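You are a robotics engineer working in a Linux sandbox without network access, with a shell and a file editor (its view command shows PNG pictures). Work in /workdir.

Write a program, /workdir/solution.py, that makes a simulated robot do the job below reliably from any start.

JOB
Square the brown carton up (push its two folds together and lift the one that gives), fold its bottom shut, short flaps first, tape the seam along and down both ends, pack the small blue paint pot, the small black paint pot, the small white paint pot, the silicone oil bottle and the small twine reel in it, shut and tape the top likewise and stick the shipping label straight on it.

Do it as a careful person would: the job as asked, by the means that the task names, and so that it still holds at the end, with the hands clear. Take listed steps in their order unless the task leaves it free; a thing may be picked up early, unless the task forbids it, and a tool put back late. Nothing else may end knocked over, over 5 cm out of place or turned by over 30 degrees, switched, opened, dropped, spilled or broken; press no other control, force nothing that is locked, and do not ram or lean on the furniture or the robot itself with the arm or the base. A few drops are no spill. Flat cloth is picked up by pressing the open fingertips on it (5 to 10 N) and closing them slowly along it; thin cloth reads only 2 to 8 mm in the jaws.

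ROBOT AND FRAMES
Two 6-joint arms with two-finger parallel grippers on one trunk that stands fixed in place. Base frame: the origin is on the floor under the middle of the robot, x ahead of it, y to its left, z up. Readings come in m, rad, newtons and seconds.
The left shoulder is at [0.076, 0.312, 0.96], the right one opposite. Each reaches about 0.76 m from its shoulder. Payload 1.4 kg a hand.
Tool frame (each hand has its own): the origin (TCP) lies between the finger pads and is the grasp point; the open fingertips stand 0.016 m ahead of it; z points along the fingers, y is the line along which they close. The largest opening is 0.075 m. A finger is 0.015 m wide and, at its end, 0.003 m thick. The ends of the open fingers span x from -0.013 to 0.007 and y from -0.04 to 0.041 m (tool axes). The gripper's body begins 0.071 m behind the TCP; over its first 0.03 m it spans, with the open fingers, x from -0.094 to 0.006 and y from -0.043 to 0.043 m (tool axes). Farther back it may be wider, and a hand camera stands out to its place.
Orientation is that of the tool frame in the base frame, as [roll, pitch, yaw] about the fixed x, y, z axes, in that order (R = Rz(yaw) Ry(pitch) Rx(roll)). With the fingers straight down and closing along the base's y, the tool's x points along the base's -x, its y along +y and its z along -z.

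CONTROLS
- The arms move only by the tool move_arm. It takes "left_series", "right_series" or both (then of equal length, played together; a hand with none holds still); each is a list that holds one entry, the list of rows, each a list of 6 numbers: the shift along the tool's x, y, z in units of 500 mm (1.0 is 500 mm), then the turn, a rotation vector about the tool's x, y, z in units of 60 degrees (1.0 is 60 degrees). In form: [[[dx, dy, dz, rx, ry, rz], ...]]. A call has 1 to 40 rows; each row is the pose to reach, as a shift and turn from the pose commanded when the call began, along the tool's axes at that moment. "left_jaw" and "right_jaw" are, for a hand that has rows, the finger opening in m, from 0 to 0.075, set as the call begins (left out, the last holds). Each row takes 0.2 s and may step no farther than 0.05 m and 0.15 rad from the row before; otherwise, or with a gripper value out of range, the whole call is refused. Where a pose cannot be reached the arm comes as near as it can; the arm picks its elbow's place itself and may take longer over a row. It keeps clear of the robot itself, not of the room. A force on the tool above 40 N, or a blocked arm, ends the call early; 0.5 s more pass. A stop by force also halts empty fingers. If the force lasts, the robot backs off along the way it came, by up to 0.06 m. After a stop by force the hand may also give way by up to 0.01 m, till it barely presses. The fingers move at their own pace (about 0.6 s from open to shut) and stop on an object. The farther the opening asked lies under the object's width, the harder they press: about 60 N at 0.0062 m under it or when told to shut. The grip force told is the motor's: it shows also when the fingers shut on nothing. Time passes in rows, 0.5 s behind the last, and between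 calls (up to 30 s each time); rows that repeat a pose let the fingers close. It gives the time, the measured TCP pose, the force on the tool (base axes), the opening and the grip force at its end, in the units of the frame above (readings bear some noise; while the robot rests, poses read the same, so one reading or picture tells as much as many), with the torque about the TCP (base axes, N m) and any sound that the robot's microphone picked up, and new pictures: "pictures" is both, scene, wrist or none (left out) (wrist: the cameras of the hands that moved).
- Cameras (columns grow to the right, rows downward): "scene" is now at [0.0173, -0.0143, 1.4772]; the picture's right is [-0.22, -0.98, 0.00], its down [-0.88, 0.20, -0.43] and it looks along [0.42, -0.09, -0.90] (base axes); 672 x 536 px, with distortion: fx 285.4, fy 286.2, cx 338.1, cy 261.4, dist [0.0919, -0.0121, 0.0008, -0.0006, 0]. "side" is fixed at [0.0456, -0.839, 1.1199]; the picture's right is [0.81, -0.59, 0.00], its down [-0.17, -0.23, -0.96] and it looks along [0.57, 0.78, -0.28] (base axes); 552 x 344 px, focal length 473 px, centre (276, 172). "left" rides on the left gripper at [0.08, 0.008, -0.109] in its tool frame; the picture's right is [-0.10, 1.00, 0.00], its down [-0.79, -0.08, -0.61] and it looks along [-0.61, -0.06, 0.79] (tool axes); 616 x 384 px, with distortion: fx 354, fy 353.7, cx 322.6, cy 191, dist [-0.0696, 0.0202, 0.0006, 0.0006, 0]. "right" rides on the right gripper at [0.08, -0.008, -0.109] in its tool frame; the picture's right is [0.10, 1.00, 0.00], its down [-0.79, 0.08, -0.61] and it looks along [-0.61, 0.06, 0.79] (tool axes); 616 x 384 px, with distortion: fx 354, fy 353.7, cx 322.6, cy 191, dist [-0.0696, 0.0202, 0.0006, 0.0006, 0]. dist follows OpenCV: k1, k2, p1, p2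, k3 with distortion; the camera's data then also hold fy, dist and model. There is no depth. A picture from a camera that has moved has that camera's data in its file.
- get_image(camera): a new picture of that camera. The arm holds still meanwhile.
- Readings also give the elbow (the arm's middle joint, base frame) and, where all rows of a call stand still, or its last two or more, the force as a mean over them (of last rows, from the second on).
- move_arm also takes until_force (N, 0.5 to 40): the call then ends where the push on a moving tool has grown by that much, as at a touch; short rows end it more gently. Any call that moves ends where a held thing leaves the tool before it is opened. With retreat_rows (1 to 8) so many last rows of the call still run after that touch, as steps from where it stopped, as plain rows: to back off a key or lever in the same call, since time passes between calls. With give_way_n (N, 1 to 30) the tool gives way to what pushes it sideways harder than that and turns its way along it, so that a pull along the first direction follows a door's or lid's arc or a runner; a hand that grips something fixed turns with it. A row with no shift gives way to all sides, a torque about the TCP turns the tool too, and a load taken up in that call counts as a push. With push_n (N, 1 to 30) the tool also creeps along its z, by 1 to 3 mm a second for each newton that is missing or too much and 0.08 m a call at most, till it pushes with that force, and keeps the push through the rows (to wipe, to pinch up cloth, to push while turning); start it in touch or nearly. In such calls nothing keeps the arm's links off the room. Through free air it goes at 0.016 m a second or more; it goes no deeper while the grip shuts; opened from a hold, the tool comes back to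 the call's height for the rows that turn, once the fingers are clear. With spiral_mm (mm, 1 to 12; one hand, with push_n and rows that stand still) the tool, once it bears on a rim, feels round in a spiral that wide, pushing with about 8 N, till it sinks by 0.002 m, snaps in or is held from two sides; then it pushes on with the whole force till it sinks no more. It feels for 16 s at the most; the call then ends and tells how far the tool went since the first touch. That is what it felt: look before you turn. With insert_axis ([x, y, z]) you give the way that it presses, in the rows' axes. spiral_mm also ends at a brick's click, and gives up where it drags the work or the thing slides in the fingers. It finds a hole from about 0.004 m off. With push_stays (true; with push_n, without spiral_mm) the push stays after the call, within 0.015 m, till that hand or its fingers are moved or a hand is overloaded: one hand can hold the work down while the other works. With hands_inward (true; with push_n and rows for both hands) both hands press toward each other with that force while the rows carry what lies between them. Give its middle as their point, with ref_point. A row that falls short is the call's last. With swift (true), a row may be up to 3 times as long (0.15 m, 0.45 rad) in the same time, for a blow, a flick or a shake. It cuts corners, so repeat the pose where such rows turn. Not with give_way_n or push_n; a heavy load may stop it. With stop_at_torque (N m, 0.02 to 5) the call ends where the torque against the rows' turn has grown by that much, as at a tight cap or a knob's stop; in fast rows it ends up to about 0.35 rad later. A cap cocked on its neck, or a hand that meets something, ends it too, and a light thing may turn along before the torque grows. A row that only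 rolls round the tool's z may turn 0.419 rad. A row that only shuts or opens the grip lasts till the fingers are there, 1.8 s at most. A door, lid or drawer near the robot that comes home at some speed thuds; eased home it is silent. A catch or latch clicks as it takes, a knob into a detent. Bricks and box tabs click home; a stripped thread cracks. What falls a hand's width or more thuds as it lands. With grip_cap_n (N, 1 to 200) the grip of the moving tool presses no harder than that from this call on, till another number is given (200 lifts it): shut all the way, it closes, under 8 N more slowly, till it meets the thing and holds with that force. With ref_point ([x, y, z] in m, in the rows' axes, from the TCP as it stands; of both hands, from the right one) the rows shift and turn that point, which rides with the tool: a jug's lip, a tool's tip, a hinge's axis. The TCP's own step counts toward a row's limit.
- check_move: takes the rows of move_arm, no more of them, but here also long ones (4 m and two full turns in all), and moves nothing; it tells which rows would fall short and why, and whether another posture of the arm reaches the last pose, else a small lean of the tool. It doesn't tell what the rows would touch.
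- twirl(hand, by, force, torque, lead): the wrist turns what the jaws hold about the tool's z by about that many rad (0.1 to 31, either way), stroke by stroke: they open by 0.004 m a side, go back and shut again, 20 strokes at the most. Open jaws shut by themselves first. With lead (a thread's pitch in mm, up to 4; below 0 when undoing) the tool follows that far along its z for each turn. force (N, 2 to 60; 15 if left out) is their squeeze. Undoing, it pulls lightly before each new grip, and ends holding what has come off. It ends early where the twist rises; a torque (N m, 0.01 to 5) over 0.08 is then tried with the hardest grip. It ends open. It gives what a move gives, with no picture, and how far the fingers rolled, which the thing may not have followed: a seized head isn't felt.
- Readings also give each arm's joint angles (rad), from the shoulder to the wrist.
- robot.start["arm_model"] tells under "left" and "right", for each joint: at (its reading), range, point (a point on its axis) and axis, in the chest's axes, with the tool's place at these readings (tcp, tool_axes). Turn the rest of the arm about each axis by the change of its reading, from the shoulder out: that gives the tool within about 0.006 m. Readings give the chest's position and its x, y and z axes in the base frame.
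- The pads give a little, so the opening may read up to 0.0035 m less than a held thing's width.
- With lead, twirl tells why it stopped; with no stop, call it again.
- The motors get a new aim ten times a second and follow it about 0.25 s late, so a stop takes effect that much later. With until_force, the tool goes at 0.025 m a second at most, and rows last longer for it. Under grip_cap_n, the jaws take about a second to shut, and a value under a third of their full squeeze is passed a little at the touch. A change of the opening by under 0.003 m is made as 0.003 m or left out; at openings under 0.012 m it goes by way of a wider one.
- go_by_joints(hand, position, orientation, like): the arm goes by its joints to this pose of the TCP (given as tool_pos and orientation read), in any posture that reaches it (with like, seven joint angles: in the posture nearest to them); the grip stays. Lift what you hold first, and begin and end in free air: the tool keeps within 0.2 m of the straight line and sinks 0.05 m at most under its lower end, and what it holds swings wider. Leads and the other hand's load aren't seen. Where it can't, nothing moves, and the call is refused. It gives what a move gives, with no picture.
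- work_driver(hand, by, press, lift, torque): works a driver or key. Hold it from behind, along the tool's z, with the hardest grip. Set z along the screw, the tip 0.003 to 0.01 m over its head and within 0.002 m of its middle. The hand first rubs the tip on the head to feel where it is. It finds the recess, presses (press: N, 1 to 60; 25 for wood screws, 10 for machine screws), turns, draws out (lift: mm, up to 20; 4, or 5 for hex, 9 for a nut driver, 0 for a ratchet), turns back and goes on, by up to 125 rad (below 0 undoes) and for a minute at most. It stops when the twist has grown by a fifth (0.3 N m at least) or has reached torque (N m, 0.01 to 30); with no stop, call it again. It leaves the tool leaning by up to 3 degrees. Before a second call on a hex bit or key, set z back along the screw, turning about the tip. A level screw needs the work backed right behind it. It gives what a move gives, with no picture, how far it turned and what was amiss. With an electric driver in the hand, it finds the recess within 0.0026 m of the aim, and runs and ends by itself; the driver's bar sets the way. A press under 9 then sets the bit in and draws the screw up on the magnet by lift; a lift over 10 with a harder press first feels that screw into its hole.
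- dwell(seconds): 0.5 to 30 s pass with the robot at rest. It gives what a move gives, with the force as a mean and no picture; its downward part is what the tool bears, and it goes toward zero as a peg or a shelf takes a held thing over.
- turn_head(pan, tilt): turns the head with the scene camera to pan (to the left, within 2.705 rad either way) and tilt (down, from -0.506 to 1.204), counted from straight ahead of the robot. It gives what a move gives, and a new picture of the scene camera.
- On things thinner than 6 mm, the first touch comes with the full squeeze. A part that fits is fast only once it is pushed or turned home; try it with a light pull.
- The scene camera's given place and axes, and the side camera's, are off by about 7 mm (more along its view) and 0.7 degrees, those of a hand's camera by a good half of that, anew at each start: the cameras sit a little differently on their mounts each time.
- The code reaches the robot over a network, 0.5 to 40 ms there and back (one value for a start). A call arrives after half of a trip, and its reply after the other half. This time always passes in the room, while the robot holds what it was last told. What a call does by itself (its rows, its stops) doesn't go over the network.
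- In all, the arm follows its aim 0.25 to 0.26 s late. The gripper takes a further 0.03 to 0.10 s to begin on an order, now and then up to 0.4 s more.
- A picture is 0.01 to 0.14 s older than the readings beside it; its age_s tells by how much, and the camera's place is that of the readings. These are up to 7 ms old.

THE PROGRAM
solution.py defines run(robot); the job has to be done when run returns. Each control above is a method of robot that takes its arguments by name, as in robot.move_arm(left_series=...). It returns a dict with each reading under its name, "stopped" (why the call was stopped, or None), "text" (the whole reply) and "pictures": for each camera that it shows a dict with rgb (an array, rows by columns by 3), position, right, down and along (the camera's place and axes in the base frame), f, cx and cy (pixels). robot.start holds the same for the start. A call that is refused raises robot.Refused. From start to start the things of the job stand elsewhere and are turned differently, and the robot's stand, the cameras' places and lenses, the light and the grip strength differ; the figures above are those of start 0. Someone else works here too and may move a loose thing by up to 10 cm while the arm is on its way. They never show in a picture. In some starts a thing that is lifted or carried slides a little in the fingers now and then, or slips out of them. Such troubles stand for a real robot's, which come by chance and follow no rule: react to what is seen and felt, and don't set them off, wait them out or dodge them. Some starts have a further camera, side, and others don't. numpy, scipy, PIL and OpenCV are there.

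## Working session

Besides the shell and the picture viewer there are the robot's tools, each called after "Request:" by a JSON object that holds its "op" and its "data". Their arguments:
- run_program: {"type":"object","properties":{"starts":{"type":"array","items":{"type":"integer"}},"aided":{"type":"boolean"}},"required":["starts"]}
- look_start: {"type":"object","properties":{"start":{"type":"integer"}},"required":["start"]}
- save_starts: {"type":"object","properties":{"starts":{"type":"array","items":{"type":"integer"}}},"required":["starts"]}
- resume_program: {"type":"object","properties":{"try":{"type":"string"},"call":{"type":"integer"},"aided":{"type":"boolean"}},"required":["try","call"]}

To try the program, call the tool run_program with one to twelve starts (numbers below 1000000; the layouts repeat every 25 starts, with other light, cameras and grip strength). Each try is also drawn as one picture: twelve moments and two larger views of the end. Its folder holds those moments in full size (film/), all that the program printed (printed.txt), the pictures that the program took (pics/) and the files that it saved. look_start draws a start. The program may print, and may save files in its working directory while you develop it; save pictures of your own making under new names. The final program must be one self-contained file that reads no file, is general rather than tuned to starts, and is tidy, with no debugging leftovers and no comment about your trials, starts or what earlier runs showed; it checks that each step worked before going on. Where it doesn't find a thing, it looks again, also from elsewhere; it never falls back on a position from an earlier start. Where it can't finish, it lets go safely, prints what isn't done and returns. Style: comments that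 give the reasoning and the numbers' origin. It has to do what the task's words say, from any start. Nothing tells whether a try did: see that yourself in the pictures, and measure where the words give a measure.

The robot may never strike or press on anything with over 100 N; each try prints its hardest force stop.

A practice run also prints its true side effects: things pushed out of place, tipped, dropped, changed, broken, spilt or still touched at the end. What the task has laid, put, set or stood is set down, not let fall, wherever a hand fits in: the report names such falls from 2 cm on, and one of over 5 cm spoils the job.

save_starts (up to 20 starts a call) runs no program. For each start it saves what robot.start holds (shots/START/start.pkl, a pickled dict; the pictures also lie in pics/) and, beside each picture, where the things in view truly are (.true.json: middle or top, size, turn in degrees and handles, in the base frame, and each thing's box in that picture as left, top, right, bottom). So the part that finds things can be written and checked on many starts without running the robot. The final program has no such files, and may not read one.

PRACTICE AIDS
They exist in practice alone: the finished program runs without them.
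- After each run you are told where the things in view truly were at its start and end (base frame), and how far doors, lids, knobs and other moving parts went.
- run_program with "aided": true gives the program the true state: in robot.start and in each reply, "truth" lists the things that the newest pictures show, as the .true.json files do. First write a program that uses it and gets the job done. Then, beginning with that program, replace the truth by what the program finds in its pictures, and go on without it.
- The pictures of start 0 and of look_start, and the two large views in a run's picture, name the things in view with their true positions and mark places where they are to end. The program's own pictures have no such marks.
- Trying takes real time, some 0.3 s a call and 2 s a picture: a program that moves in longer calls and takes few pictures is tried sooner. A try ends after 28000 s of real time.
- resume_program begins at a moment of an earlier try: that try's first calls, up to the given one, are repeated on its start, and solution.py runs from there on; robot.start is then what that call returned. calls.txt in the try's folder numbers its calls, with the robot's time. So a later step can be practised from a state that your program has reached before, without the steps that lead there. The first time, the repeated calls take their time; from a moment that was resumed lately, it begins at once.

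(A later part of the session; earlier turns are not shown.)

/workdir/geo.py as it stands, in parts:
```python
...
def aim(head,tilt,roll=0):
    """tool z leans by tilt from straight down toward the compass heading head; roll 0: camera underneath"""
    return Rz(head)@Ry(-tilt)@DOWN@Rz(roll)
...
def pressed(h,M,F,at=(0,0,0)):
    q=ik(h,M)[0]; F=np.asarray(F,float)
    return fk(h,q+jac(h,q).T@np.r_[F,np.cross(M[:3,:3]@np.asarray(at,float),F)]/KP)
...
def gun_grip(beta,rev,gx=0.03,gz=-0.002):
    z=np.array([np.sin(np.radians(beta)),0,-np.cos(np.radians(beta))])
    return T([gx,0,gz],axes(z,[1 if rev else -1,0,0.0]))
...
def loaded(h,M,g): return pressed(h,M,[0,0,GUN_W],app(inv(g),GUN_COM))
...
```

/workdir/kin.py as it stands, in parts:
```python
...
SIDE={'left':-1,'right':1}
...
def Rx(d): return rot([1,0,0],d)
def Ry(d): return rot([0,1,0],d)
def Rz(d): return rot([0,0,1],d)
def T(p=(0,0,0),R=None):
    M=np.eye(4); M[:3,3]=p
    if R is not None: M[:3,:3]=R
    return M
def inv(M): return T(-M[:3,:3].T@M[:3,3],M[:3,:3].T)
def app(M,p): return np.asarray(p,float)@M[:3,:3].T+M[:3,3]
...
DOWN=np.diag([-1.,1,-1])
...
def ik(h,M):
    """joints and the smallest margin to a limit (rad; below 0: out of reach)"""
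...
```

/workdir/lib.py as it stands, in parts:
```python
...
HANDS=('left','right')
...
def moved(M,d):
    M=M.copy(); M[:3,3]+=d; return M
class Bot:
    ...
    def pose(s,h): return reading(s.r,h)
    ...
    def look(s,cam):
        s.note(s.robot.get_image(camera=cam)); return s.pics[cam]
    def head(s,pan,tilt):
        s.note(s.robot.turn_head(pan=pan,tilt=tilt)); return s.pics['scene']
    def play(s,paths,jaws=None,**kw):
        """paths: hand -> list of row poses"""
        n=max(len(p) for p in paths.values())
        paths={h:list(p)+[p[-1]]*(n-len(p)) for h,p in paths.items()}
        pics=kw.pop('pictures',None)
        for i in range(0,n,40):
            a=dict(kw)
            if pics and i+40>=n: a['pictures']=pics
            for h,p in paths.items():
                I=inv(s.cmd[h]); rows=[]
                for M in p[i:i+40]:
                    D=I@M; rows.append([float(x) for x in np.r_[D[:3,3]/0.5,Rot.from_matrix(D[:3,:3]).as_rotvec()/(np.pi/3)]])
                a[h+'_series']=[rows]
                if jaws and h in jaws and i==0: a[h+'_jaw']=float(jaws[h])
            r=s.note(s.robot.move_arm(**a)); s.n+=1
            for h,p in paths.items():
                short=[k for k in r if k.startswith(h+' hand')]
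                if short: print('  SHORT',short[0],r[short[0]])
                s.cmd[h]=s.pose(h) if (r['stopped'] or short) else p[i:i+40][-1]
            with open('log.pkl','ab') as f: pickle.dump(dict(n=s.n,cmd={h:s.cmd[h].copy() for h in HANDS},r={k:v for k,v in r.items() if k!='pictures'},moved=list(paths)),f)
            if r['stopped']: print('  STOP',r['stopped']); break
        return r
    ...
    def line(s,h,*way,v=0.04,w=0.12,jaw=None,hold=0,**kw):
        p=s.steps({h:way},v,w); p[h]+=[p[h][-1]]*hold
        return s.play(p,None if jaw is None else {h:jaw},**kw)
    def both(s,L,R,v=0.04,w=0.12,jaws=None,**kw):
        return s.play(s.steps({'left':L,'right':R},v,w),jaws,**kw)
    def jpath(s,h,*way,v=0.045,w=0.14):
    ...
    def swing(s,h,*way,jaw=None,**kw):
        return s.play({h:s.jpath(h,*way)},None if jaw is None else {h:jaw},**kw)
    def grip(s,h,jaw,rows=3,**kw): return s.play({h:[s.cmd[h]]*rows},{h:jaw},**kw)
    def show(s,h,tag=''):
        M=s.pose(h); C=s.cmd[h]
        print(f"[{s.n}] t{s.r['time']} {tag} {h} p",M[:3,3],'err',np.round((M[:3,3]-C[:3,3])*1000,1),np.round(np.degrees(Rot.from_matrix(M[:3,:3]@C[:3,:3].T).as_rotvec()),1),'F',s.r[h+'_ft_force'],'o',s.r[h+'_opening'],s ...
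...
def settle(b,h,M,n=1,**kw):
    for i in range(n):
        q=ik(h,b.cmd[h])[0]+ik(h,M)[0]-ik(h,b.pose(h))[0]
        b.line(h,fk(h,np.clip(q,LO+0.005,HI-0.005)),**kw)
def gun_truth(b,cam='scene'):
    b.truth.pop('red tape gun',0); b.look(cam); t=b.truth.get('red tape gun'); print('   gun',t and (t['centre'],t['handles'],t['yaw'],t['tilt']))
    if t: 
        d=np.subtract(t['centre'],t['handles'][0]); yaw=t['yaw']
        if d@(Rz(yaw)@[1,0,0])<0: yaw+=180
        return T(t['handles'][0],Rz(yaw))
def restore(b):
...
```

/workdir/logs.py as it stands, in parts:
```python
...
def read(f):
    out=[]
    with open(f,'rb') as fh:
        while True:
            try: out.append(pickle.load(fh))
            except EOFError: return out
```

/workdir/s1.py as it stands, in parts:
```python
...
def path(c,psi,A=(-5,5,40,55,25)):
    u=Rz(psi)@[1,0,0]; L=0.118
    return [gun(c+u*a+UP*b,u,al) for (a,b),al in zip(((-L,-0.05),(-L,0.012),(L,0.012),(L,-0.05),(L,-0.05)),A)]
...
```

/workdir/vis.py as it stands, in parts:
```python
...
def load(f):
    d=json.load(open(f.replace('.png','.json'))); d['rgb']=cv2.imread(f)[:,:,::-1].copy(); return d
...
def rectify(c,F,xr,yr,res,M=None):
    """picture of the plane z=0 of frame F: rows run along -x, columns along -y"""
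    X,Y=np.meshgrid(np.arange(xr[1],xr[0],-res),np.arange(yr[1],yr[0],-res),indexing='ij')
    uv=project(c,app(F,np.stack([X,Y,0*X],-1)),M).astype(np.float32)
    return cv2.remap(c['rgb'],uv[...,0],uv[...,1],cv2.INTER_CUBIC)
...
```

```bash
cd /workdir; cat > top.py <<'E'
from vis import *
ims=[]
for s in range(24):
    c=load(f'shots/{s}/pics/000_scene.png'); xr=(0.15,0.95); yr=(-1.0,0.6)
    im=rectify(c,T([0,0,0.74]),xr,yr,0.004)[:,:,::-1].copy()
    for x in (0.3,0.5,0.7): cv2.line(im,(0,int((xr[1]-x)/0.004)),(8,int((xr[1]-x)/0.004)),(0,0,255),1)
    for y in (-0.8,-0.6,-0.4,-0.2,0,0.2,0.4): cv2.line(im,(int((yr[1]-y)/0.004),190),(int((yr[1]-y)/0.004),200),(0,0,255) if y else (0,255,0),1)
    cv2.putText(im,str(s),(3,14),0,0.5,(0,0,255),2); ims.append(im)
cv2.imwrite('v/m.png',np.vstack([np.hstack(ims[i:i+4]) for i in range(0,24,4)]))
E
python3 top.py
```

```text
(no output)
```

View /workdir/v/m.png

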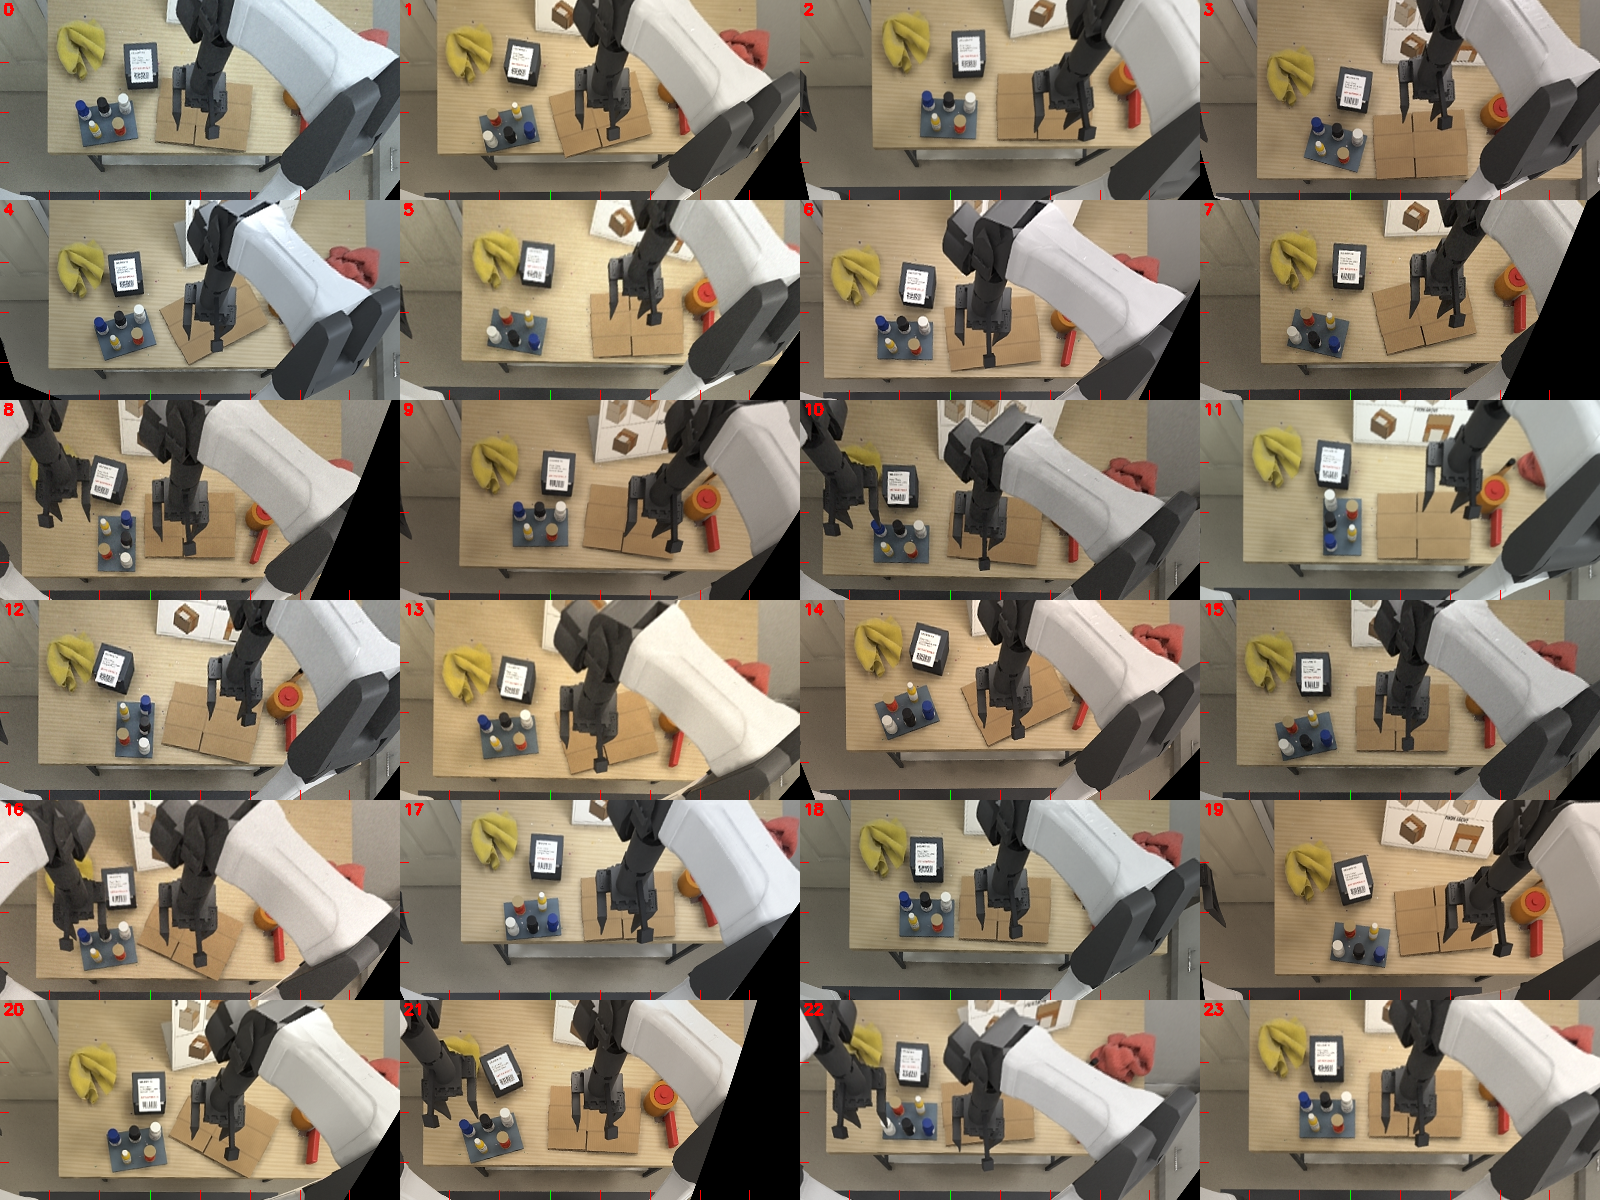

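```bash
cd /workdir; cat runs/010_start15/solution.py; cat runs/010_start15/out.txt | cut -c1-170
```

```text
import sys; sys.path.insert(0,'/workdir')
from lib import *
from geo import *
def run(robot):
    sys.stdout=open('out.txt','w',buffering=1)
    b=Bot(robot); h='right'
    b.swing(h,T([0.2,-0.55,0.95],DOWN)); b.head(-0.4,1.0)
    G=gun_truth(b); g=gun_grip(0,0)
    b.swing(h,moved(G@g,[0,0,0.08])); b.line(h,G@g,v=0.02); settle(b,h,G@g); b.grip(h,0); b.show(h)
    mid=T([0.1,0,0]); G2=T(app(G,[0.1,0,0])+[0.0,-0.02,0],Rz(58))@inv(mid)
    b.line(h,loaded(h,moved(G@g,[0,0,0.04]),g),loaded(h,moved(G2@g,[0,0,0.04]),g),G2@g,v=0.02); b.show(h)
    b.grip(h,0.07); b.line(h,moved(G2@g,[0,0,0.08])); G2=gun_truth(b) if 0 else G2
    g=gun_grip(15,1,0.02); print(ik(h,G2@g))
    b.swing(h,moved(G2@g,[0,0,0.08]),pictures='wrist'); G3=gun_truth(b,'right'); print(G2,G3)
    if G3 is not None: G2=G3
    b.line(h,G2@g,v=0.02); settle(b,h,G2@g); b.grip(h,0); b.show(h)
    b.line(h,loaded(h,moved(G2@g,[0,0,0.12]),g),v=0.02)
    u=Rz(105)@[1,0,0]; c=np.array([0.50,-0.33,0.752+0.012])
    A=gun_at(c+[0,0,0.06],u,30)@g
    b.swing(h,loaded(h,moved(A,[0,0,0.05]),g),loaded(h,A,g)); settle(b,h,A); b.show(h); gun_truth(b); print(A@inv(g),app(A@inv(g),[0.093,0.019,0]))
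    L=T([0.43,-0.06,0.745],aim(-45,35,60))@T([0,0,-0.016]); print(ik('left',L))
    b.swing('left',moved(L,[0,0,0.12]),jaw=0.03); b.line('left',L,pressed('left',L,[0,0,-10]),v=0.02); b.show('left'); b.look('side')
   gun ([0.506, -0.51, 0.769], [[0.412, -0.527, 0.769]], 0.0, 0)
[5] t9.7  right p [ 0.44  -0.525  0.767] err [ 1.5 -0.4  7.8] [ 0.1 -0.3  0.4] F [0.1, -0.4, 4.3] o 0.0221 51.2 
[6] t13.5  right p [ 0.478 -0.605  0.771] err [3.  1.4 3.9] [ 0.3 -0.8 -0.1] F [1.5, -1.1, -3.1] o 0.0218 51.1 
(array([-0.816,  1.513,  0.24 ,  1.456,  1.318,  1.305]), np.float64(-0.06393175635646897))
  UNREACHABLE right [ 0.47  -0.615  0.847] [-0.816  1.361  0.24   1.608  1.318  1.305] -0.17068187752080521
   gun ([0.502, -0.539, 0.769], [[0.462, -0.625, 0.769]], 54.0, 0)
[[ 0.53  -0.848  0.     0.459]
 [ 0.848  0.53   0.    -0.632]
 [ 0.     0.     1.     0.769]
 [ 0.     0.     0.     1.   ]] [[ 0.588 -0.809  0.     0.462]
 [ 0.809  0.588  0.    -0.625]
 [ 0.     0.     1.     0.769]
 [ 0.     0.     0.     1.   ]]
[12] t25.2  right p [ 0.474 -0.611  0.767] err [-0.4 -5.7  8.3] [-1.  -0.6  0. ] F [0.6, -1.1, 4.2] o 0.0218 50.6 
[15] t33.8  right p [ 0.482 -0.253  1.025] err [ -9.2  -0.1 -38.6] [0.7 8.  0.2] F [-0.4, -0.5, -3.7] o 0.0218 51.2 
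   gun ([0.497, -0.297, 0.965], [[0.471, -0.246, 1.041]], -57.0, 99)
[[ 0.129  0.224 -0.966  0.477]
 [-0.483 -0.837 -0.259 -0.244]
 [-0.866  0.5    0.     1.043]
 [ 0.     0.     0.     1.   ]] [ 0.493 -0.305  0.972]
(array([ 0.857,  0.797,  1.792, -0.057,  1.612, -0.988]), np.float64(1.070878620936215))
[17] t40.1  left p [ 0.429 -0.062  0.782] err [ 46.  -46.   73.9] [-10.1 -11.    0.1] F [-2.9, 2.4, 17.3] o 0.03 0.3 
```

```bash
cd /workdir; cat > solution.py <<'E'
import sys; sys.path.insert(0,'/workdir')
from lib import *
from geo import *
def run(robot):
    sys.stdout=open('out.txt','w',buffering=1)
    b=Bot(robot); h='right'
    b.swing(h,T([0.2,-0.55,0.95],DOWN)); b.head(-0.4,1.0)
    G=gun_truth(b); g=gun_grip(0,0)
    b.swing(h,moved(G@g,[0,0,0.08])); b.line(h,G@g,v=0.02); settle(b,h,G@g); b.grip(h,0); b.show(h)
    G2=T([0.36,-0.74,0.769],Rz(22))
    b.line(h,loaded(h,moved(G@g,[0,0,0.04]),g),loaded(h,moved(G2@g,[0,0,0.04]),g),G2@g,v=0.02); b.show(h)
    b.grip(h,0.07); b.line(h,moved(G2@g,[0,0,0.08])); gun_truth(b); b.head(-0.25,1.1)
    K=T([0.475,-0.122,0.74],Rz(0))
    def tip(p,R): return K@T(p,R)@T([0.003,0,-0.016])
    RL=lambda t,l:Rx(-t)@Ry(-l)@DOWN
    RR=lambda t,l=0:Rx(t)@Ry(-l)@DOWN
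    at=[0,0,0.016]
    b.play({'left':b.jpath('left',tip([0,0.12,0.12],RL(20,10))),'right':b.jpath('right',tip([0,-0.272,0.12],RR(35)))},{'left':0,'right':0})
    b.line('left',tip([0,0.12,-0.002],RL(20,10)),tip([0,0.04,-0.002],RL(20,10)),v=0.02)
    b.line('left',tip([0,0.06,0.05],RL(30,5)))
    for tl,tr in ((45,45),(35,45),(45,35),(55,55)):
      for hr in (0.002,0.004,0.006):
        b.look('scene'); c=b.truth['brown carton']; K=T([*c['centre'][:2],0.74],Rz(c['yaw']+90)); sh=c['centre'][1]+0.19
        b.both([tip([0,0.122,0.04],RL(tl,0)),tip([0,0.125,-0.002],RL(tl,0))],[tip([0,-0.277,0.04],RR(tr)),tip([0,-0.277,-0.004],RR(tr))],v=0.02)
        z0={h:app(b.pose(h),[-0.003,0,0.016])[2]-0.74 for h in HANDS}
        ML=tip([0,0.115,z0['left']],RL(tl,0)); MR=tip([0,-0.272,z0['right']+hr],RR(tr))
        b.line('right',moved(MR,[0,0,0.01])); settle(b,'right',MR,2)
        out=f'y {c["centre"][1]} tilts {tl} {tr} hr {hr} z0 {np.round(list(z0.values()),4)} z {app(b.pose("right"),[-0.003,0,0.016])[2]-0.74-z0["right"]:.4f}'
        for F,up in ((4,0),(8,0.025),(11,0.025),(14,0.025),(17,0.025),(20,0.025)):
            r=b.both([pressed('left',moved(ML,[0,-0.020-sh/2,-0.003]),[0,-F,-2],at)],[pressed('right',moved(MR,[0,0.016-sh/2,up]),[0,F,1 if up else 0],at)],v=0.012,w=0.05)
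            P={h:app(inv(K)@b.pose(h),[-0.003,0,0.016]) for h in HANDS}; g=P['left'][1]-P['right'][1]
            if not up:
                out+=' z1 %.1f gap %.0f'%((P['right'][2]-z0['right'])*1000,g*1000)
                if g<0.34: out+=' slipped'; break
                continue
            b.look('scene'); lw=[v['now'] for n,v in b.truth.items() if n.endswith('left wall')][0]
            out+=f' | {F}:{lw} {b.truth["brown carton"]["tilt"]}'
            if lw>4 or r['stopped']: break
        print(out)
        b.both([tip([0,0.105-sh/2,0.0],RL(tl,0))],[tip([0,-0.262-sh/2,0.01],RR(tr))],v=0.01)
        b.both([tip([0,0.122-sh/2,0.04],RL(tl,0))],[tip([0,-0.28-sh/2,0.04],RR(tr))],v=0.015)
E
```

```text
(no output)
```

Request:
{"op": "run_program", "data": {"starts": [15], "aided": true}}

```text
start 15: the program ran to its end; ended at 144 s after 201 calls; force stops 1, the hardest at 40 N; side effects: none; picture: runs/019_start15/film.png
truly, at the start (base frame, m): brown carton middle [0.475, -0.122, 0.742], turned -90.0 degrees; small blue paint pot middle [0.383, 0.095, 0.776], turned 95.0 degrees; brown carton inside top [0.43, -0.122, 0.821], turned -90.0 degrees; small black paint pot middle [0.366, 0.171, 0.776], turned 103.0 degrees; small white paint pot middle [0.349, 0.247, 0.776], turned 111.0 degrees; silicone oil bottle middle [0.454, 0.144, 0.783], turned 103.0 degrees; small twine reel middle [0.434, 0.232, 0.772], turned -77.0 degrees; shipping label middle [0.589, 0.14, 0.815], turned -90.0 degrees; brown carton left bottom flap middle [0.389, -0.094, 0.748], turned to 0.0 degrees (shut 90.0, open 0.0); brown carton front bottom flap middle [0.385, -0.122, 0.742], turned to 0.0 degrees (shut 90.0, open 0.0); brown carton left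 wall middle [0.475, -0.094, 0.748], turned to 2.0 degrees (shut 90.0, open 0.0); brown carton back bottom flap middle [0.385, -0.277, 0.751], turned to 0.0 degrees (shut 90.0, open 0.0); brown carton right bottom flap middle [0.389, -0.305, 0.744], turned to -0.0 degrees (shut 90.0, open 0.0); brown carton back wall middle [0.475, -0.277, 0.751], turned to 178.0 degrees (shut 90.0, open 0.0); brown carton right wall middle [0.475, -0.305, 0.744], turned to 2.0 degrees (shut 90.0, open 0.0); brown carton left top flap middle [0.561, -0.094, 0.748], turned to 0.0 degrees (shut 90.0, open 0.0)
truly, at the end (base frame, m): brown carton middle [0.473, -0.149, 0.742], turned -93.0 degrees; small blue paint pot middle [0.383, 0.095, 0.776], turned 95.0 degrees; brown carton inside top [0.429, -0.147, 0.821], turned -93.0 degrees; small black paint pot middle [0.366, 0.171, 0.776], turned 103.0 degrees; small white paint pot middle [0.349, 0.247, 0.776], turned 111.0 degrees; silicone oil bottle middle [0.454, 0.144, 0.783], turned 103.0 degrees; small twine reel middle [0.434, 0.232, 0.772], turned -77.0 degrees; shipping label middle [0.589, 0.14, 0.815], turned -90.0 degrees; brown carton right wall middle [0.463, -0.331, 0.744], turned to 2.0 degrees (shut 90.0, open 0.0); brown carton left wall middle [0.475, -0.121, 0.748], turned to 2.0 degrees (shut 90.0, open 0.0); brown carton right bottom flap middle [0.377, -0.326, 0.744], turned to -0.0 degrees (shut 90.0, open 0.0); brown carton back wall middle [0.465, -0.304, 0.751], turned to 178.0 degrees (shut 90.0, open 0.0); brown carton left bottom flap middle [0.389, -0.117, 0.748], turned to 0.0 degrees (shut 90.0, open 0.0); brown carton right top flap middle [0.549, -0.336, 0.744], turned to -0.0 degrees (shut 90.0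, open 0.0); brown carton back bottom flap middle [0.375, -0.299, 0.751], turned to 0.0 degrees (shut 90.0, open 0.0); brown carton front bottom flap middle [0.383, -0.144, 0.742], turned to 0.0 degrees (shut 90.0, open 0.0)
truly, parts that move: brown carton left bottom flap turns from 90 (shut) to 0 (open) degrees: 0 at the start, 0 to 0 on the way, 0 at the end; brown carton front bottom flap turns from 90 (shut) to 0 (open) degrees: 0 at the start, 0 to 0 on the way, 0 at the end; brown carton left wall turns from 90 (shut) to 0 (open) degrees: 2 at the start, 2 to 2 on the way, 2 at the end; brown carton back bottom flap turns from 90 (shut) to 0 (open) degrees: 0 at the start, 0 to 0 on the way, 0 at the end; brown carton right bottom flap turns from 90 (shut) to 0 (open) degrees: -0 at the start, -0 to -0 on the way, -0 at the end; brown carton back wall turns from 90 (shut) to 0 (open) degrees: 178 at the start, 178 to 178 on the way, 178 at the end; brown carton right wall turns from 90 (shut) to 0 (open) degrees: 2 at the start, 2 to 2 on the way, 2 at the end; brown carton left top flap turns from 90 (shut) to 0 (open) degrees: 0 at the start, 0 to 0 on the way, 0 at the end
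```

```bash
cd /workdir; R=$(ls -d runs/* | tail -1); cat $R/out.txt | cut -c1-170; head -20 $R/calls.txt
```

```text
   gun ([0.506, -0.51, 0.769], [[0.412, -0.527, 0.769]], 0.0, 0)
[5] t9.7  right p [ 0.439 -0.524  0.768] err [0.  0.  8.4] [ 0.4 -0.2  0.5] F [-2.1, 0.9, 3.2] o 0.0221 51.2 
  SHORT right hand out of reach, approached as far as the arm can row 15 (row 15: the arm can't take that pose from this posture; short by 0.015 m and 0.017 rad)
[6] t13.2  right p [ 0.375 -0.712  0.808] err [0. 0. 0.] [0. 0. 0.] F [-1.1, 0.1, -3.7] o 0.0218 51.1 
  SHORT right hand out of reach, approached as far as the arm can row 1 (row 1: the arm can't take that pose from this posture; short by 0.021 m and 0.017 rad)
   gun ([0.423, -0.683, 0.769], [[0.329, -0.699, 0.769]], -1.0, 0)
  UNREACHABLE right [ 0.472 -0.403  0.873] [-0.41   1.202  0.51   1.703  1.017 -0.488] -0.1665784333774507
  SHORT right hand out of reach, approached as far as the arm can row 2 (row 2: joint 4 at its end (1 is at the shoulder); short by 0.016 m and 0.07 rad)
  SHORT right hand out of reach, approached as far as the arm can row 1 (row 1: joint 4 at its end (1 is at the shoulder); short by 0.011 m and 0.087 rad)
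  SHORT right hand out of reach, approached as far as the arm can row 3 (row 3: joint 4 at its end (1 is at the shoulder); short by 0.007 m and 0.052 rad)
  SHORT right hand out of reach, approached as far as the arm can row 2 (row 2: joint 4 at its end (1 is at the shoulder); short by 0.011 m and 0.052 rad)
  SHORT right hand out of reach, approached as far as the arm can row 2 (row 2: joint 4 at its end (1 is at the shoulder); short by 0.011 m and 0.052 rad)
  SHORT right hand out of reach, approached as far as the arm can row 2 (row 2: joint 4 at its end (1 is at the shoulder); short by 0.011 m and 0.052 rad)
  SHORT right hand out of reach, approached as far as the arm can row 1 (row 1: joint 4 at its end (1 is at the shoulder); short by 0.005 m and 0.017 rad)
  SHORT right hand out of reach, approached as far as the arm can row 1 (row 1: joint 4 at its end (1 is at the shoulder); short by 0.006 m and 0.035 rad)
y -0.167 tilts 45 45 hr 0.002 z0 [0.037 0.104] z -0.0495 z1 -44.5 gap 392 | 8:2.0 0 | 11:2.0 0 | 14:2.0 0 | 17:2.0 0 | 20:2.0 0
  SHORT right hand out of reach, approached as far as the arm can row 2 (row 2: joint 4 at its end (1 is at the shoulder); short by 0.006 m and 0.017 rad)
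  SHORT right hand out of reach, approached as far as the arm can row 1 (row 1: joint 4 at its end (1 is at the shoulder); short by 0.011 m and 0.035 rad)
  SHORT right hand out of reach, approached as far as the arm can row 1 (row 1: joint 4 at its end (1 is at the shoulder); short by 0.014 m and 0.052 rad)
  SHORT right hand out of reach, approached as far as the arm can row 1 (row 1: joint 4 at its end (1 is at the shoulder); short by 0.011 m and 0.087 rad)
  SHORT right hand out of reach, approached as far as the arm can row 5 (row 5: joint 4 at its end (1 is at the shoulder); short by 0.009 m and 0.052 rad)
  SHORT right hand out of reach, approached as far as the arm can row 2 (row 2: joint 4 at its end (1 is at the shoulder); short by 0.01 m and 0.052 rad)
  SHORT right hand out of reach, approached as far as the arm can row 1 (row 1: joint 4 at its end (1 is at the shoulder); short by 0.005 m and 0.017 rad)
  SHORT right hand out of reach, approached as far as the arm can row 2 (row 2: joint 4 at its end (1 is at the shoulder); short by 0.011 m and 0.052 rad)
  SHORT right hand out of reach, approached as far as the arm can row 1 (row 1: joint 4 at its end (1 is at the shoulder); short by 0.007 m and 0.035 rad)
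  SHORT right hand out of reach, approached as far as the arm can row 1 (row 1: joint 4 at its end (1 is at the shoulder); short by 0.005 m and 0.017 rad)
y -0.167 tilts 45 45 hr 0.004 z0 [0.054 0.084] z -0.0517 z1 -38.2 gap 367 | 8:2.0 0 | 11:2.0 0 | 14:2.0 0 | 17:2.0 0 | 20:2.0 0
  SHORT right hand out of reach, approached as far as the arm can row 3 (row 3: joint 4 at its end (1 is at the shoulder); short by 0.005 m and 0.017 rad)
  SHORT right hand out of reach, approached as far as the arm can row 1 (row 1: joint 4 at its end (1 is at the shoulder); short by 0.01 m and 0.035 rad)
  SHORT right hand out of reach, approached as far as the arm can row 1 (row 1: joint 4 at its end (1 is at the shoulder); short by 0.018 m and 0.07 rad)
  SHORT right hand out of reach, approached as far as the arm can row 1 (row 1: joint 4 at its end (1 is at the shoulder); short by 0.011 m and 0.07 rad)
  SHORT right hand out of reach, approached as far as the arm can row 4 (row 4: joint 4 at its end (1 is at the shoulder); short by 0.009 m and 0.052 rad)
  SHORT right hand out of reach, approached as far as the arm can row 2 (row 2: joint 4 at its end (1 is at the shoulder); short by 0.01 m and 0.035 rad)
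  SHORT right hand out of reach, approached as far as the arm can row 2 (row 2: joint 4 at its end (1 is at the shoulder); short by 0.011 m and 0.052 rad)
  SHORT right hand out of reach, approached as far as the arm can row 1 (row 1: joint 4 at its end (1 is at the shoulder); short by 0.005 m and 0.017 rad)
  SHORT right hand out of reach, approached as far as the arm can row 1 (row 1: joint 4 at its end (1 is at the shoulder); short by 0.005 m and 0.035 rad)
  SHORT right hand out of reach, approached as far as the arm can row 1 (row 1: joint 4 at its end (1 is at the shoulder); short by 0.005 m and 0.017 rad)
y -0.167 tilts 45 45 hr 0.006 z0 [0.074 0.071] z -0.0405 z1 -35.0 gap 367 | 8:2.0 0 | 11:2.0 0 | 14:2.0 0 | 17:2.0 0 | 20:2.0 0
  SHORT right hand out of reach, approached as far as the arm can row 3 (row 3: joint 4 at its end (1 is at the shoulder); short by 0.004 m and 0.017 rad)
  SHORT right hand out of reach, approached as far as the arm can row 1 (row 1: joint 4 at its end (1 is at the shoulder); short by 0.013 m and 0.052 rad)
  SHORT right hand out of reach, approached as far as the arm can row 1 (row 1: joint 4 at its end (1 is at the shoulder); short by 0.014 m and 0.07 rad)
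  SHORT right hand out of reach, approached as far as the arm can row 1 (row 1: joint 4 at its end (1 is at the shoulder); short by 0.01 m and 0.07 rad)
  SHORT right hand out of reach, approached as far as the arm can row 3 (row 3: joint 4 at its end (1 is at the shoulder); short by 0.008 m and 0.052 rad)
  SHORT right hand out of reach, approached as far as the arm can row 2 (row 2: joint 4 at its end (1 is at the shoulder); short by 0.011 m and 0.052 rad)
  SHORT right hand out of reach, approached as far as the arm can row 2 (row 2: joint 4 at its end (1 is at the shoulder); short by 0.01 m and 0.052 rad)
  SHORT right hand out of reach, approached as far as the arm can row 2 (row 2: joint 4 at its end (1 is at the shoulder); short by 0.011 m and 0.052 rad)
  SHORT right hand out of reach, approached as far as the arm can row 1 (row 1: joint 4 at its end (1 is at the shoulder); short by 0.005 m and 0.017 rad)
  SHORT right hand out of reach, approached as far as the arm can row 1 (row 1: joint 4 at its end (1 is at the shoulder); short by 0.007 m and 0.035 rad)
y -0.167 tilts 35 45 hr 0.002 z0 [0.109 0.063] z -0.0421 z1 -36.8 gap 372 | 8:2.0 0 | 11:2.0 0 | 14:2.0 0 | 17:2.0 0 | 20:2.0 0
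  SHORT right hand out of reach, approached as far as the arm can row 3 (row 3: joint 4 at its end (1 is at the shoulder); short by 0.003 m and 0.017 rad)
  SHORT right hand out of reach, approached as far as the arm can row 1 (row 1: joint 4 at its end (1 is at the shoulder); short by 0.013 m and 0.052 rad)
  SHORT right hand out of reach, approached as far as the arm can row 1 (row 1: joint 4 at its end (1 is at the shoulder); short by 0.013 m and 0.07 rad)
  SHORT right hand out of reach, approached as far as the arm can row 1 (row 1: joint 4 at its end (1 is at the shoulder); short by 0.011 m and 0.07 rad)
  SHORT right hand out of reach, approached as far as the arm can row 5 (row 5: joint 4 at its end (1 is at the shoulder); short by 0.007 m and 0.035 rad)
  SHORT right hand out of reach, approached as far as the arm can row 2 (row 2: joint 4 at its end (1 is at the shoulder); short by 0.01 m and 0.035 rad)
  SHORT right hand out of reach, approached as far as the arm can row 1 (row 1: joint 4 at its end (1 is at the shoulder); short by 0.005 m and 0.017 rad)
  SHORT right hand out of reach, approached as far as the arm can row 2 (row 2: joint 4 at its end (1 is at the shoulder); short by 0.011 m and 0.052 rad)
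  SHORT right hand out of reach, approached as far as the arm can row 1 (row 1: joint 4 at its end (1 is at the shoulder); short by 0.005 m and 0.017 rad)
  SHORT right hand out of reach, approached as far as the arm can row 1 (row 1: joint 4 at its end (1 is at the shoulder); short by 0.006 m and 0.035 rad)
y -0.167 tilts 35 45 hr 0.004 z0 [0.132 0.057] z -0.0402 z1 -36.3 gap 355 | 8:2.0 0 | 11:2.0 0 | 14:2.0 0 | 17:2.0 0 | 20:2.0 0
  SHORT right hand out of reach, approached as far as the arm can row 3 (row 3: joint 4 at its end (1 is at the shoulder); short by 0.003 m and 0.017 rad)
  SHORT right hand out of reach, approached as far as the arm can row 1 (row 1: joint 4 at its end (1 is at the shoulder); short by 0.013 m and 0.035 rad)
  SHORT right hand out of reach, approached as far as the arm can row 1 (row 1: joint 4 at its end (1 is at the shoulder); short by 0.014 m and 0.052 rad)
  SHORT right hand out of reach, approached as far as the arm can row 1 (row 1: joint 4 at its end (1 is at the shoulder); short by 0.029 m and 0.105 rad)
  SHORT left hand out of reach, approached as far as the arm can row 3 (row 3: the arm can't take that pose from this posture; short by 0.01 m and 0.0 rad)
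  SHORT right hand out of reach, approached as far as the arm can row 1 (row 1: joint 4 at its end (1 is at the shoulder); short by 0.005 m and 0.035 rad)
y -0.167 tilts 35 45 hr 0.006 z0 [0.179 0.05 ] z -0.0319 z1 -29.1 gap 379 | 8:2.0 0 | 11:2.0 0 | 14:2.0 0 | 17:2.0 0 | 20:2.0 0
  SHORT right hand out of reach, approached as far as the arm can row 4 (row 4: joint 4 at its end (1 is at the shoulder); short by 0.004 m and 0.017 rad)
  SHORT right hand out of reach, approached as far as the arm can row 1 (row 1: joint 4 at its end (1 is at the shoulder); short by 0.01 m and 0.017 rad)
  SHORT right hand out of reach, approached as far as the arm can row 1 (row 1: joint 4 at its end (1 is at the shoulder); short by 0.007 m and 0.035 rad)
  SHORT right hand out of reach, approached as far as the arm can row 1 (row 1: joint 4 at its end (1 is at the shoulder); short by 0.016 m and 0.07 rad)
  SHORT left hand out of reach, approached as far as the arm can row 6 (row 6: the arm can't take that pose from this posture; short by 0.006 m and 0.0 rad)
y -0.167 tilts 45 35 hr 0.002 z0 [0.178 0.052] z -0.0181 z1 -17.9 gap 302 slipped
  SHORT right hand out of reach, approached as far as the arm can row 5 (row 5: joint 4 at its end (1 is at the shoulder); short by 0.004 m and 0.0 rad)
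  SHORT right hand out of reach, approached as far as the arm can row 1 (row 1: joint 4 at its end (1 is at the shoulder); short by 0.006 m and 0.035 rad)
  SHORT right hand out of reach, approached as far as the arm can row 1 (row 1: joint 4 at its end (1 is at the shoulder); short by 0.006 m and 0.052 rad)
  SHORT right hand out of reach, approached as far as the arm can row 1 (row 1: joint 4 at its end (1 is at the shoulder); short by 0.017 m and 0.087 rad)
  SHORT left hand out of reach, approached as far as the arm can row 5 (row 5: the arm can't take that pose from this posture; short by 0.01 m and 0.0 rad)
y -0.167 tilts 45 35 hr 0.004 z0 [0.203 0.033] z -0.0189 z1 -17.5 gap 318 slipped
  SHORT right hand out of reach, approached as far as the arm can row 12 (row 12: joint 4 at its end (1 is at the shoulder); short by 0.004 m and 0.0 rad)
  SHORT right hand out of reach, approached as far as the arm can row 1 (row 1: joint 4 at its end (1 is at the shoulder); short by 0.006 m and 0.035 rad)
  SHORT right hand out of reach, approached as far as the arm can row 1 (row 1: joint 4 at its end (1 is at the shoulder); short by 0.007 m and 0.035 rad)
  SHORT right hand out of reach, approached as far as the arm can row 1 (row 1: joint 4 at its end (1 is at the shoulder); short by 0.015 m and 0.07 rad)
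  SHORT left hand out of reach, approached as far as the arm can row 10 (row 10: the arm can't take that pose from this posture; short by 0.01 m and 0.0 rad)
y -0.167 tilts 45 35 hr 0.006 z0 [0.153 0.01 ] z -0.0028 z1 0.8 gap 303 slipped
  SHORT right hand out of reach, approached as far as the arm can row 24 (row 24: joint 4 at its end (1 is at the shoulder); short by 0.003 m and 0.0 rad)
  SHORT right hand out of reach, approached as far as the arm can row 1 (row 1: joint 4 at its end (1 is at the shoulder); short by 0.007 m and 0.017 rad)
  SHORT right hand out of reach, approached as far as the arm can row 1 (row 1: joint 4 at its end (1 is at the shoulder); short by 0.006 m and 0.087 rad)
  SHORT right hand out of reach, approached as far as the arm can row 1 (row 1: joint 4 at its end (1 is at the shoulder); short by 0.002 m and 0.087 rad)
  SHORT right hand out of reach, approached as far as the arm can row 3 (row 3: joint 4 at its end (1 is at the shoulder); short by 0.006 m and 0.035 rad)
  SHORT right hand out of reach, approached as far as the arm can row 2 (row 2: joint 4 at its end (1 is at the shoulder); short by 0.008 m and 0.052 rad)
  SHORT right hand out of reach, approached as far as the arm can row 2 (row 2: joint 4 at its end (1 is at the shoulder); short by 0.009 m and 0.052 rad)
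  SHORT right hand out of reach, approached as far as the arm can row 2 (row 2: joint 4 at its end (1 is at the shoulder); short by 0.008 m and 0.052 rad)
  SHORT right hand out of reach, approached as far as the arm can row 1 (row 1: joint 4 at its end (1 is at the shoulder); short by 0.004 m and 0.035 rad)
  SHORT right hand out of reach, approached as far as the arm can row 1 (row 1: joint 4 at its end (1 is at the shoulder); short by 0.004 m and 0.035 rad)
y -0.166 tilts 55 55 hr 0.002 z0 [0.031 0.008] z -0.0002 z1 1.0 gap 365 | 8:2.0 0 | 11:2.0 0 | 14:2.0 0 | 17:2.0 0 | 20:2.0 0
  SHORT right hand out of reach, approached as far as the arm can row 2 (row 2: joint 4 at its end (1 is at the shoulder); short by 0.003 m and 0.035 rad)
  SHORT right hand out of reach, approached as far as the arm can row 1 (row 1: joint 4 at its end (1 is at the shoulder); short by 0.011 m and 0.052 rad)
  SHORT right hand out of reach, approached as far as the arm can row 1 (row 1: joint 4 at its end (1 is at the shoulder); short by 0.017 m and 0.105 rad)
  SHORT right hand out of reach, approached as far as the arm can row 1 (row 1: joint 4 at its end (1 is at the shoulder); short by 0.01 m and 0.087 rad)
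  STOP stopped in row 2 (right hand): the force on the tool passed its limit at 40 N (the readings are from after the stop); the commanded pose is now the measured one
  SHORT right hand out of reach, approached as far as the arm can row 1 (row 1: joint 4 at its end (1 is at the shoulder); short by 0.02 m and 0.105 rad)
  SHORT right hand out of reach, approached as far as the arm can row 1 (row 1: joint 4 at its end (1 is at the shoulder); short by 0.004 m and 0.017 rad)
  SHORT right hand out of reach, approached as far as the arm can row 1 (row 1: joint 4 at its end (1 is at the shoulder); short by 0.012 m and 0.035 rad)
  SHORT right hand out of reach, approached as far as the arm can row 1 (row 1: joint 4 at its end (1 is at the shoulder); short by 0.011 m and 0.035 rad)
  SHORT right hand out of reach, approached as far as the arm can row 1 (row 1: joint 4 at its end (1 is at the shoulder); short by 0.011 m and 0.035 rad)
  SHORT right hand out of reach, approached as far as the arm can row 1 (row 1: joint 4 at its end (1 is at the shoulder); short by 0.01 m and 0.035 rad)
  SHORT right hand out of reach, approached as far as the arm can row 1 (row 1: joint 4 at its end (1 is at the shoulder); short by 0.011 m and 0.035 rad)
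y -0.16 tilts 55 55 hr 0.004 z0 [0.046 0.01 ] z 0.0009 z1 0.9 gap 341 | 8:2.0 0 | 11:2.0 0 | 14:2.0 0 | 17:2.0 0 | 20:2.0 0
  SHORT right hand out of reach, approached as far as the arm can row 2 (row 2: joint 4 at its end (1 is at the shoulder); short by 0.005 m and 0.017 rad)
  SHORT right hand out of reach, approached as far as the arm can row 1 (row 1: joint 4 at its end (1 is at the shoulder); short by 0.013 m and 0.017 rad)
  SHORT right hand out of reach, approached as far as the arm can row 1 (row 1: joint 4 at its end (1 is at the shoulder); short by 0.016 m and 0.035 rad)
  SHORT right hand out of reach, approached as far as the arm can row 1 (row 1: joint 4 at its end (1 is at the shoulder); short by 0.019 m and 0.087 rad)
  SHORT right hand out of reach, approached as far as the arm can row 1 (row 1: joint 4 at its end (1 is at the shoulder); short by 0.02 m and 0.087 rad)
  SHORT right hand out of reach, approached as far as the arm can row 1 (row 1: joint 4 at its end (1 is at the shoulder); short by 0.021 m and 0.087 rad)
  SHORT right hand out of reach, approached as far as the arm can row 1 (row 1: joint 4 at its end (1 is at the shoulder); short by 0.004 m and 0.017 rad)
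  SHORT right hand out of reach, approached as far as the arm can row 1 (row 1: joint 4 at its end (1 is at the shoulder); short by 0.012 m and 0.035 rad)
  SHORT right hand out of reach, approached as far as the arm can row 1 (row 1: joint 4 at its end (1 is at the shoulder); short by 0.011 m and 0.035 rad)
  SHORT right hand out of reach, approached as far as the arm can row 1 (row 1: joint 4 at its end (1 is at the shoulder); short by 0.011 m and 0.035 rad)
  SHORT right hand out of reach, approached as far as the arm can row 1 (row 1: joint 4 at its end (1 is at the shoulder); short by 0.01 m and 0.035 rad)
  SHORT right hand out of reach, approached as far as the arm can row 1 (row 1: joint 4 at its end (1 is at the shoulder); short by 0.012 m and 0.035 rad)
y -0.149 tilts 55 55 hr 0.006 z0 [0.045 0.011] z 0.0001 z1 0.0 gap 356 | 8:2.0 0 | 11:2.0 0 | 14:2.0 0 | 17:2.0 0 | 20:2.0 0
  SHORT right hand out of reach, approached as far as the arm can row 2 (row 2: joint 4 at its end (1 is at the shoulder); short by 0.004 m and 0.017 rad)
  SHORT right hand out of reach, approached as far as the arm can row 1 (row 1: joint 4 at its end (1 is at the shoulder); short by 0.012 m and 0.017 rad)
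1 3.0 s move_arm
2 4.2 s turn_head
3 4.2 s get_image
4 6.1 s move_arm
5 7.5 s move_arm
6 8.2 s move_arm
7 9.7 s move_arm
8 13.2 s move_arm
9 14.7 s move_arm
10 15.4 s move_arm
11 15.4 s get_image
12 16.6 s turn_head
13 19.9 s move_arm
14 22.6 s move_arm
15 23.5 s move_arm
16 23.6 s get_image
17 24.5 s move_arm
18 25.2 s move_arm
19 26.1 s move_arm
20 26.8 s move_arm
```

```bash
cd /workdir; python3 - <<'E'
import re
s=open('lib.py').read()
s=s.replace("if short: print('  SHORT',short[0],r[short[0]])","if short:\n                    print('  SHORT',h,r[short[0]]); s.shorts+=1\n                    if s.shorts>4: raise RuntimeError('short')")
s=s.replace("s.n=0\n","s.n=0; s.shorts=0\n")
s=s.replace("print('  STOP',r['stopped'])","print('  STOP',r['stopped'][:95])")
open('lib.py','w').write(s)
E
python3 - <<'E'
from geo import *
for h,p,heads in (('right',(0.45,-0.43),(30,45,60,75)),('left',(0.45,-0.06),(-45,-60,-75,-90))):
  for hd in heads:
    print(h,hd,[(t,[round(ik(h,T([*p,z],aim(hd,t,90*SIDE[h]))@T([0.003,0,-0.016]))[1],2) for z in (0.745,0.80,0.88)]) for t in (25,35,45,55)])
E
```

```text
right 30 [(25, [np.float64(1.16), np.float64(1.01), np.float64(0.74)]), (35, [np.float64(0.99), np.float64(0.99), np.float64(0.9)]), (45, [np.float64(0.82), np.float64(0.82), np.float64(0.82)]), (55, [np.float64(0.65), np.float64(0.65), np.float64(0.65)])]
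right 45 [(25, [np.float64(0.98), np.float64(0.82), np.float64(0.56)]), (35, [np.float64(0.94), np.float64(0.91), np.float64(0.65)]), (45, [np.float64(0.76), np.float64(0.76), np.float64(0.73)]), (55, [np.float64(0.58), np.float64(0.58), np.float64(0.58)])]
right 60 [(25, [np.float64(0.78), np.float64(0.63), np.float64(0.37)]), (35, [np.float64(0.76), np.float64(0.62), np.float64(0.37)]), (45, [np.float64(0.72), np.float64(0.59), np.float64(0.35)]), (55, [np.float64(0.59), np.float64(0.51), np.float64(0.29)])]
right 75 [(25, [np.float64(0.57), np.float64(0.43), np.float64(0.17)]), (35, [np.float64(0.47), np.float64(0.33), np.float64(0.08)]), (45, [np.float64(0.32), np.float64(0.19), np.float64(-0.05)]), (55, [np.float64(0.08), np.float64(-0.01), np.float64(-0.24)])]
left -45 [(25, [np.float64(0.61), np.float64(0.61), np.float64(0.61)]), (35, [np.float64(0.61), np.float64(0.61), np.float64(0.61)]), (45, [np.float64(0.6), np.float64(0.6), np.float64(0.6)]), (55, [np.float64(0.58), np.float64(0.58), np.float64(0.58)])]
left -60 [(25, [np.float64(0.86), np.float64(0.8), np.float64(0.6)]), (35, [np.float64(0.87), np.float64(0.87), np.float64(0.87)]), (45, [np.float64(0.84), np.float64(0.84), np.float64(0.84)]), (55, [np.float64(0.8), np.float64(0.8), np.float64(0.8)])]
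left -75 [(25, [np.float64(0.62), np.float64(0.56), np.float64(0.36)]), (35, [np.float64(0.92), np.float64(0.88), np.float64(0.71)]), (45, [np.float64(1.01), np.float64(1.01), np.float64(1.01)]), (55, [np.float64(0.89), np.float64(0.89), np.float64(0.89)])]
left -90 [(25, [np.float64(0.33), np.float64(0.28), np.float64(0.09)]), (35, [np.float64(0.55), np.float64(0.51), np.float64(0.34)]), (45, [np.float64(0.73), np.float64(0.72), np.float64(0.59)]), (55, [np.float64(0.71), np.float64(0.71), np.float64(0.71)])]
```

```bash
cd /workdir; cat > solution.py <<'E'
import sys; sys.path.insert(0,'/workdir')
from lib import *
from geo import *
def run(robot):
    sys.stdout=open('out.txt','w',buffering=1)
    b=Bot(robot); restore(b)
    K=T([0.475,-0.122,0.74],Rz(0))
    def tip(p,R): return K@T(p,R)@T([0.003,0,-0.016])
    RL=lambda t:aim(-75,t,-90)
    RR=lambda t:aim(62,t,90)
    at=[0,0,0.016]
    b.play({'left':b.jpath('left',tip([0,0.12,0.12],RL(20))),'right':b.jpath('right',tip([0,-0.3,0.14],RR(35)))},{'left':0,'right':0})
    b.line('left',tip([0,0.12,-0.002],RL(20)),tip([0,0.04,-0.002],RL(20)),v=0.02)
    b.line('left',tip([0,0.06,0.05],RL(30)))
    for tl,tr in ((42,45),(30,45),(42,30),(50,55)):
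      for hr in (0.002,0.004,0.006):
        b.look('scene'); c=b.truth['brown carton']; K=T([*c['centre'][:2],0.74],Rz(c['yaw']+90)); sh=c['centre'][1]+0.19
        b.both([tip([0,0.122,0.04],RL(tl)),tip([0,0.125,-0.002],RL(tl))],[tip([0,-0.28,0.04],RR(tr)),tip([0,-0.28,-0.004],RR(tr))],v=0.02)
        z0={h:app(b.pose(h),[-0.003,0,0.016])[2]-0.74 for h in HANDS}
        if max(z0.values())>0.016: print(z0); b.look('side'); return
        ML=tip([0,0.115,z0['left']],RL(tl)); MR=tip([0,-0.275,z0['right']+hr],RR(tr))
        b.line('right',moved(MR,[0,0,0.01])); settle(b,'right',MR,2)
        out=f'y {c["centre"][1]} tilts {tl} {tr} hr {hr} z0 {np.round(list(z0.values()),4)} z {app(b.pose("right"),[-0.003,0,0.016])[2]-0.74-z0["right"]:.4f}'
        for F,up in ((4,0),(8,0.025),(11,0.025),(14,0.025),(17,0.025),(19,0.025)):
            r=b.both([pressed('left',moved(ML,[0,-0.020-sh/2,-0.003]),[0,-F,-2],at)],[pressed('right',moved(MR,[0,0.019-sh/2,up]),[0,F,1 if up else 0],at)],v=0.012,w=0.05)
            P={h:app(inv(K)@b.pose(h),[-0.003,0,0.016]) for h in HANDS}; g=P['left'][1]-P['right'][1]
            if not up:
                out+=' z1 %.1f gap %.0f'%((P['right'][2]-z0['right'])*1000,g*1000)
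                if g<0.34: out+=' slipped'; break
                continue
            b.look('scene'); lw=[v['now'] for n,v in b.truth.items() if n.endswith('left wall')][0]
            out+=f' | {F}:{lw} {b.truth["brown carton"]["tilt"]}'
            if lw>4 or r['stopped']: break
        print(out)
        b.both([tip([0,0.105-sh/2,0.0],RL(tl))],[tip([0,-0.262-sh/2,0.01],RR(tr))],v=0.01)
        b.both([tip([0,0.122-sh/2,0.04],RL(tl))],[tip([0,-0.28-sh/2,0.04],RR(tr))],v=0.015)
E
```

```text
(no output)
```

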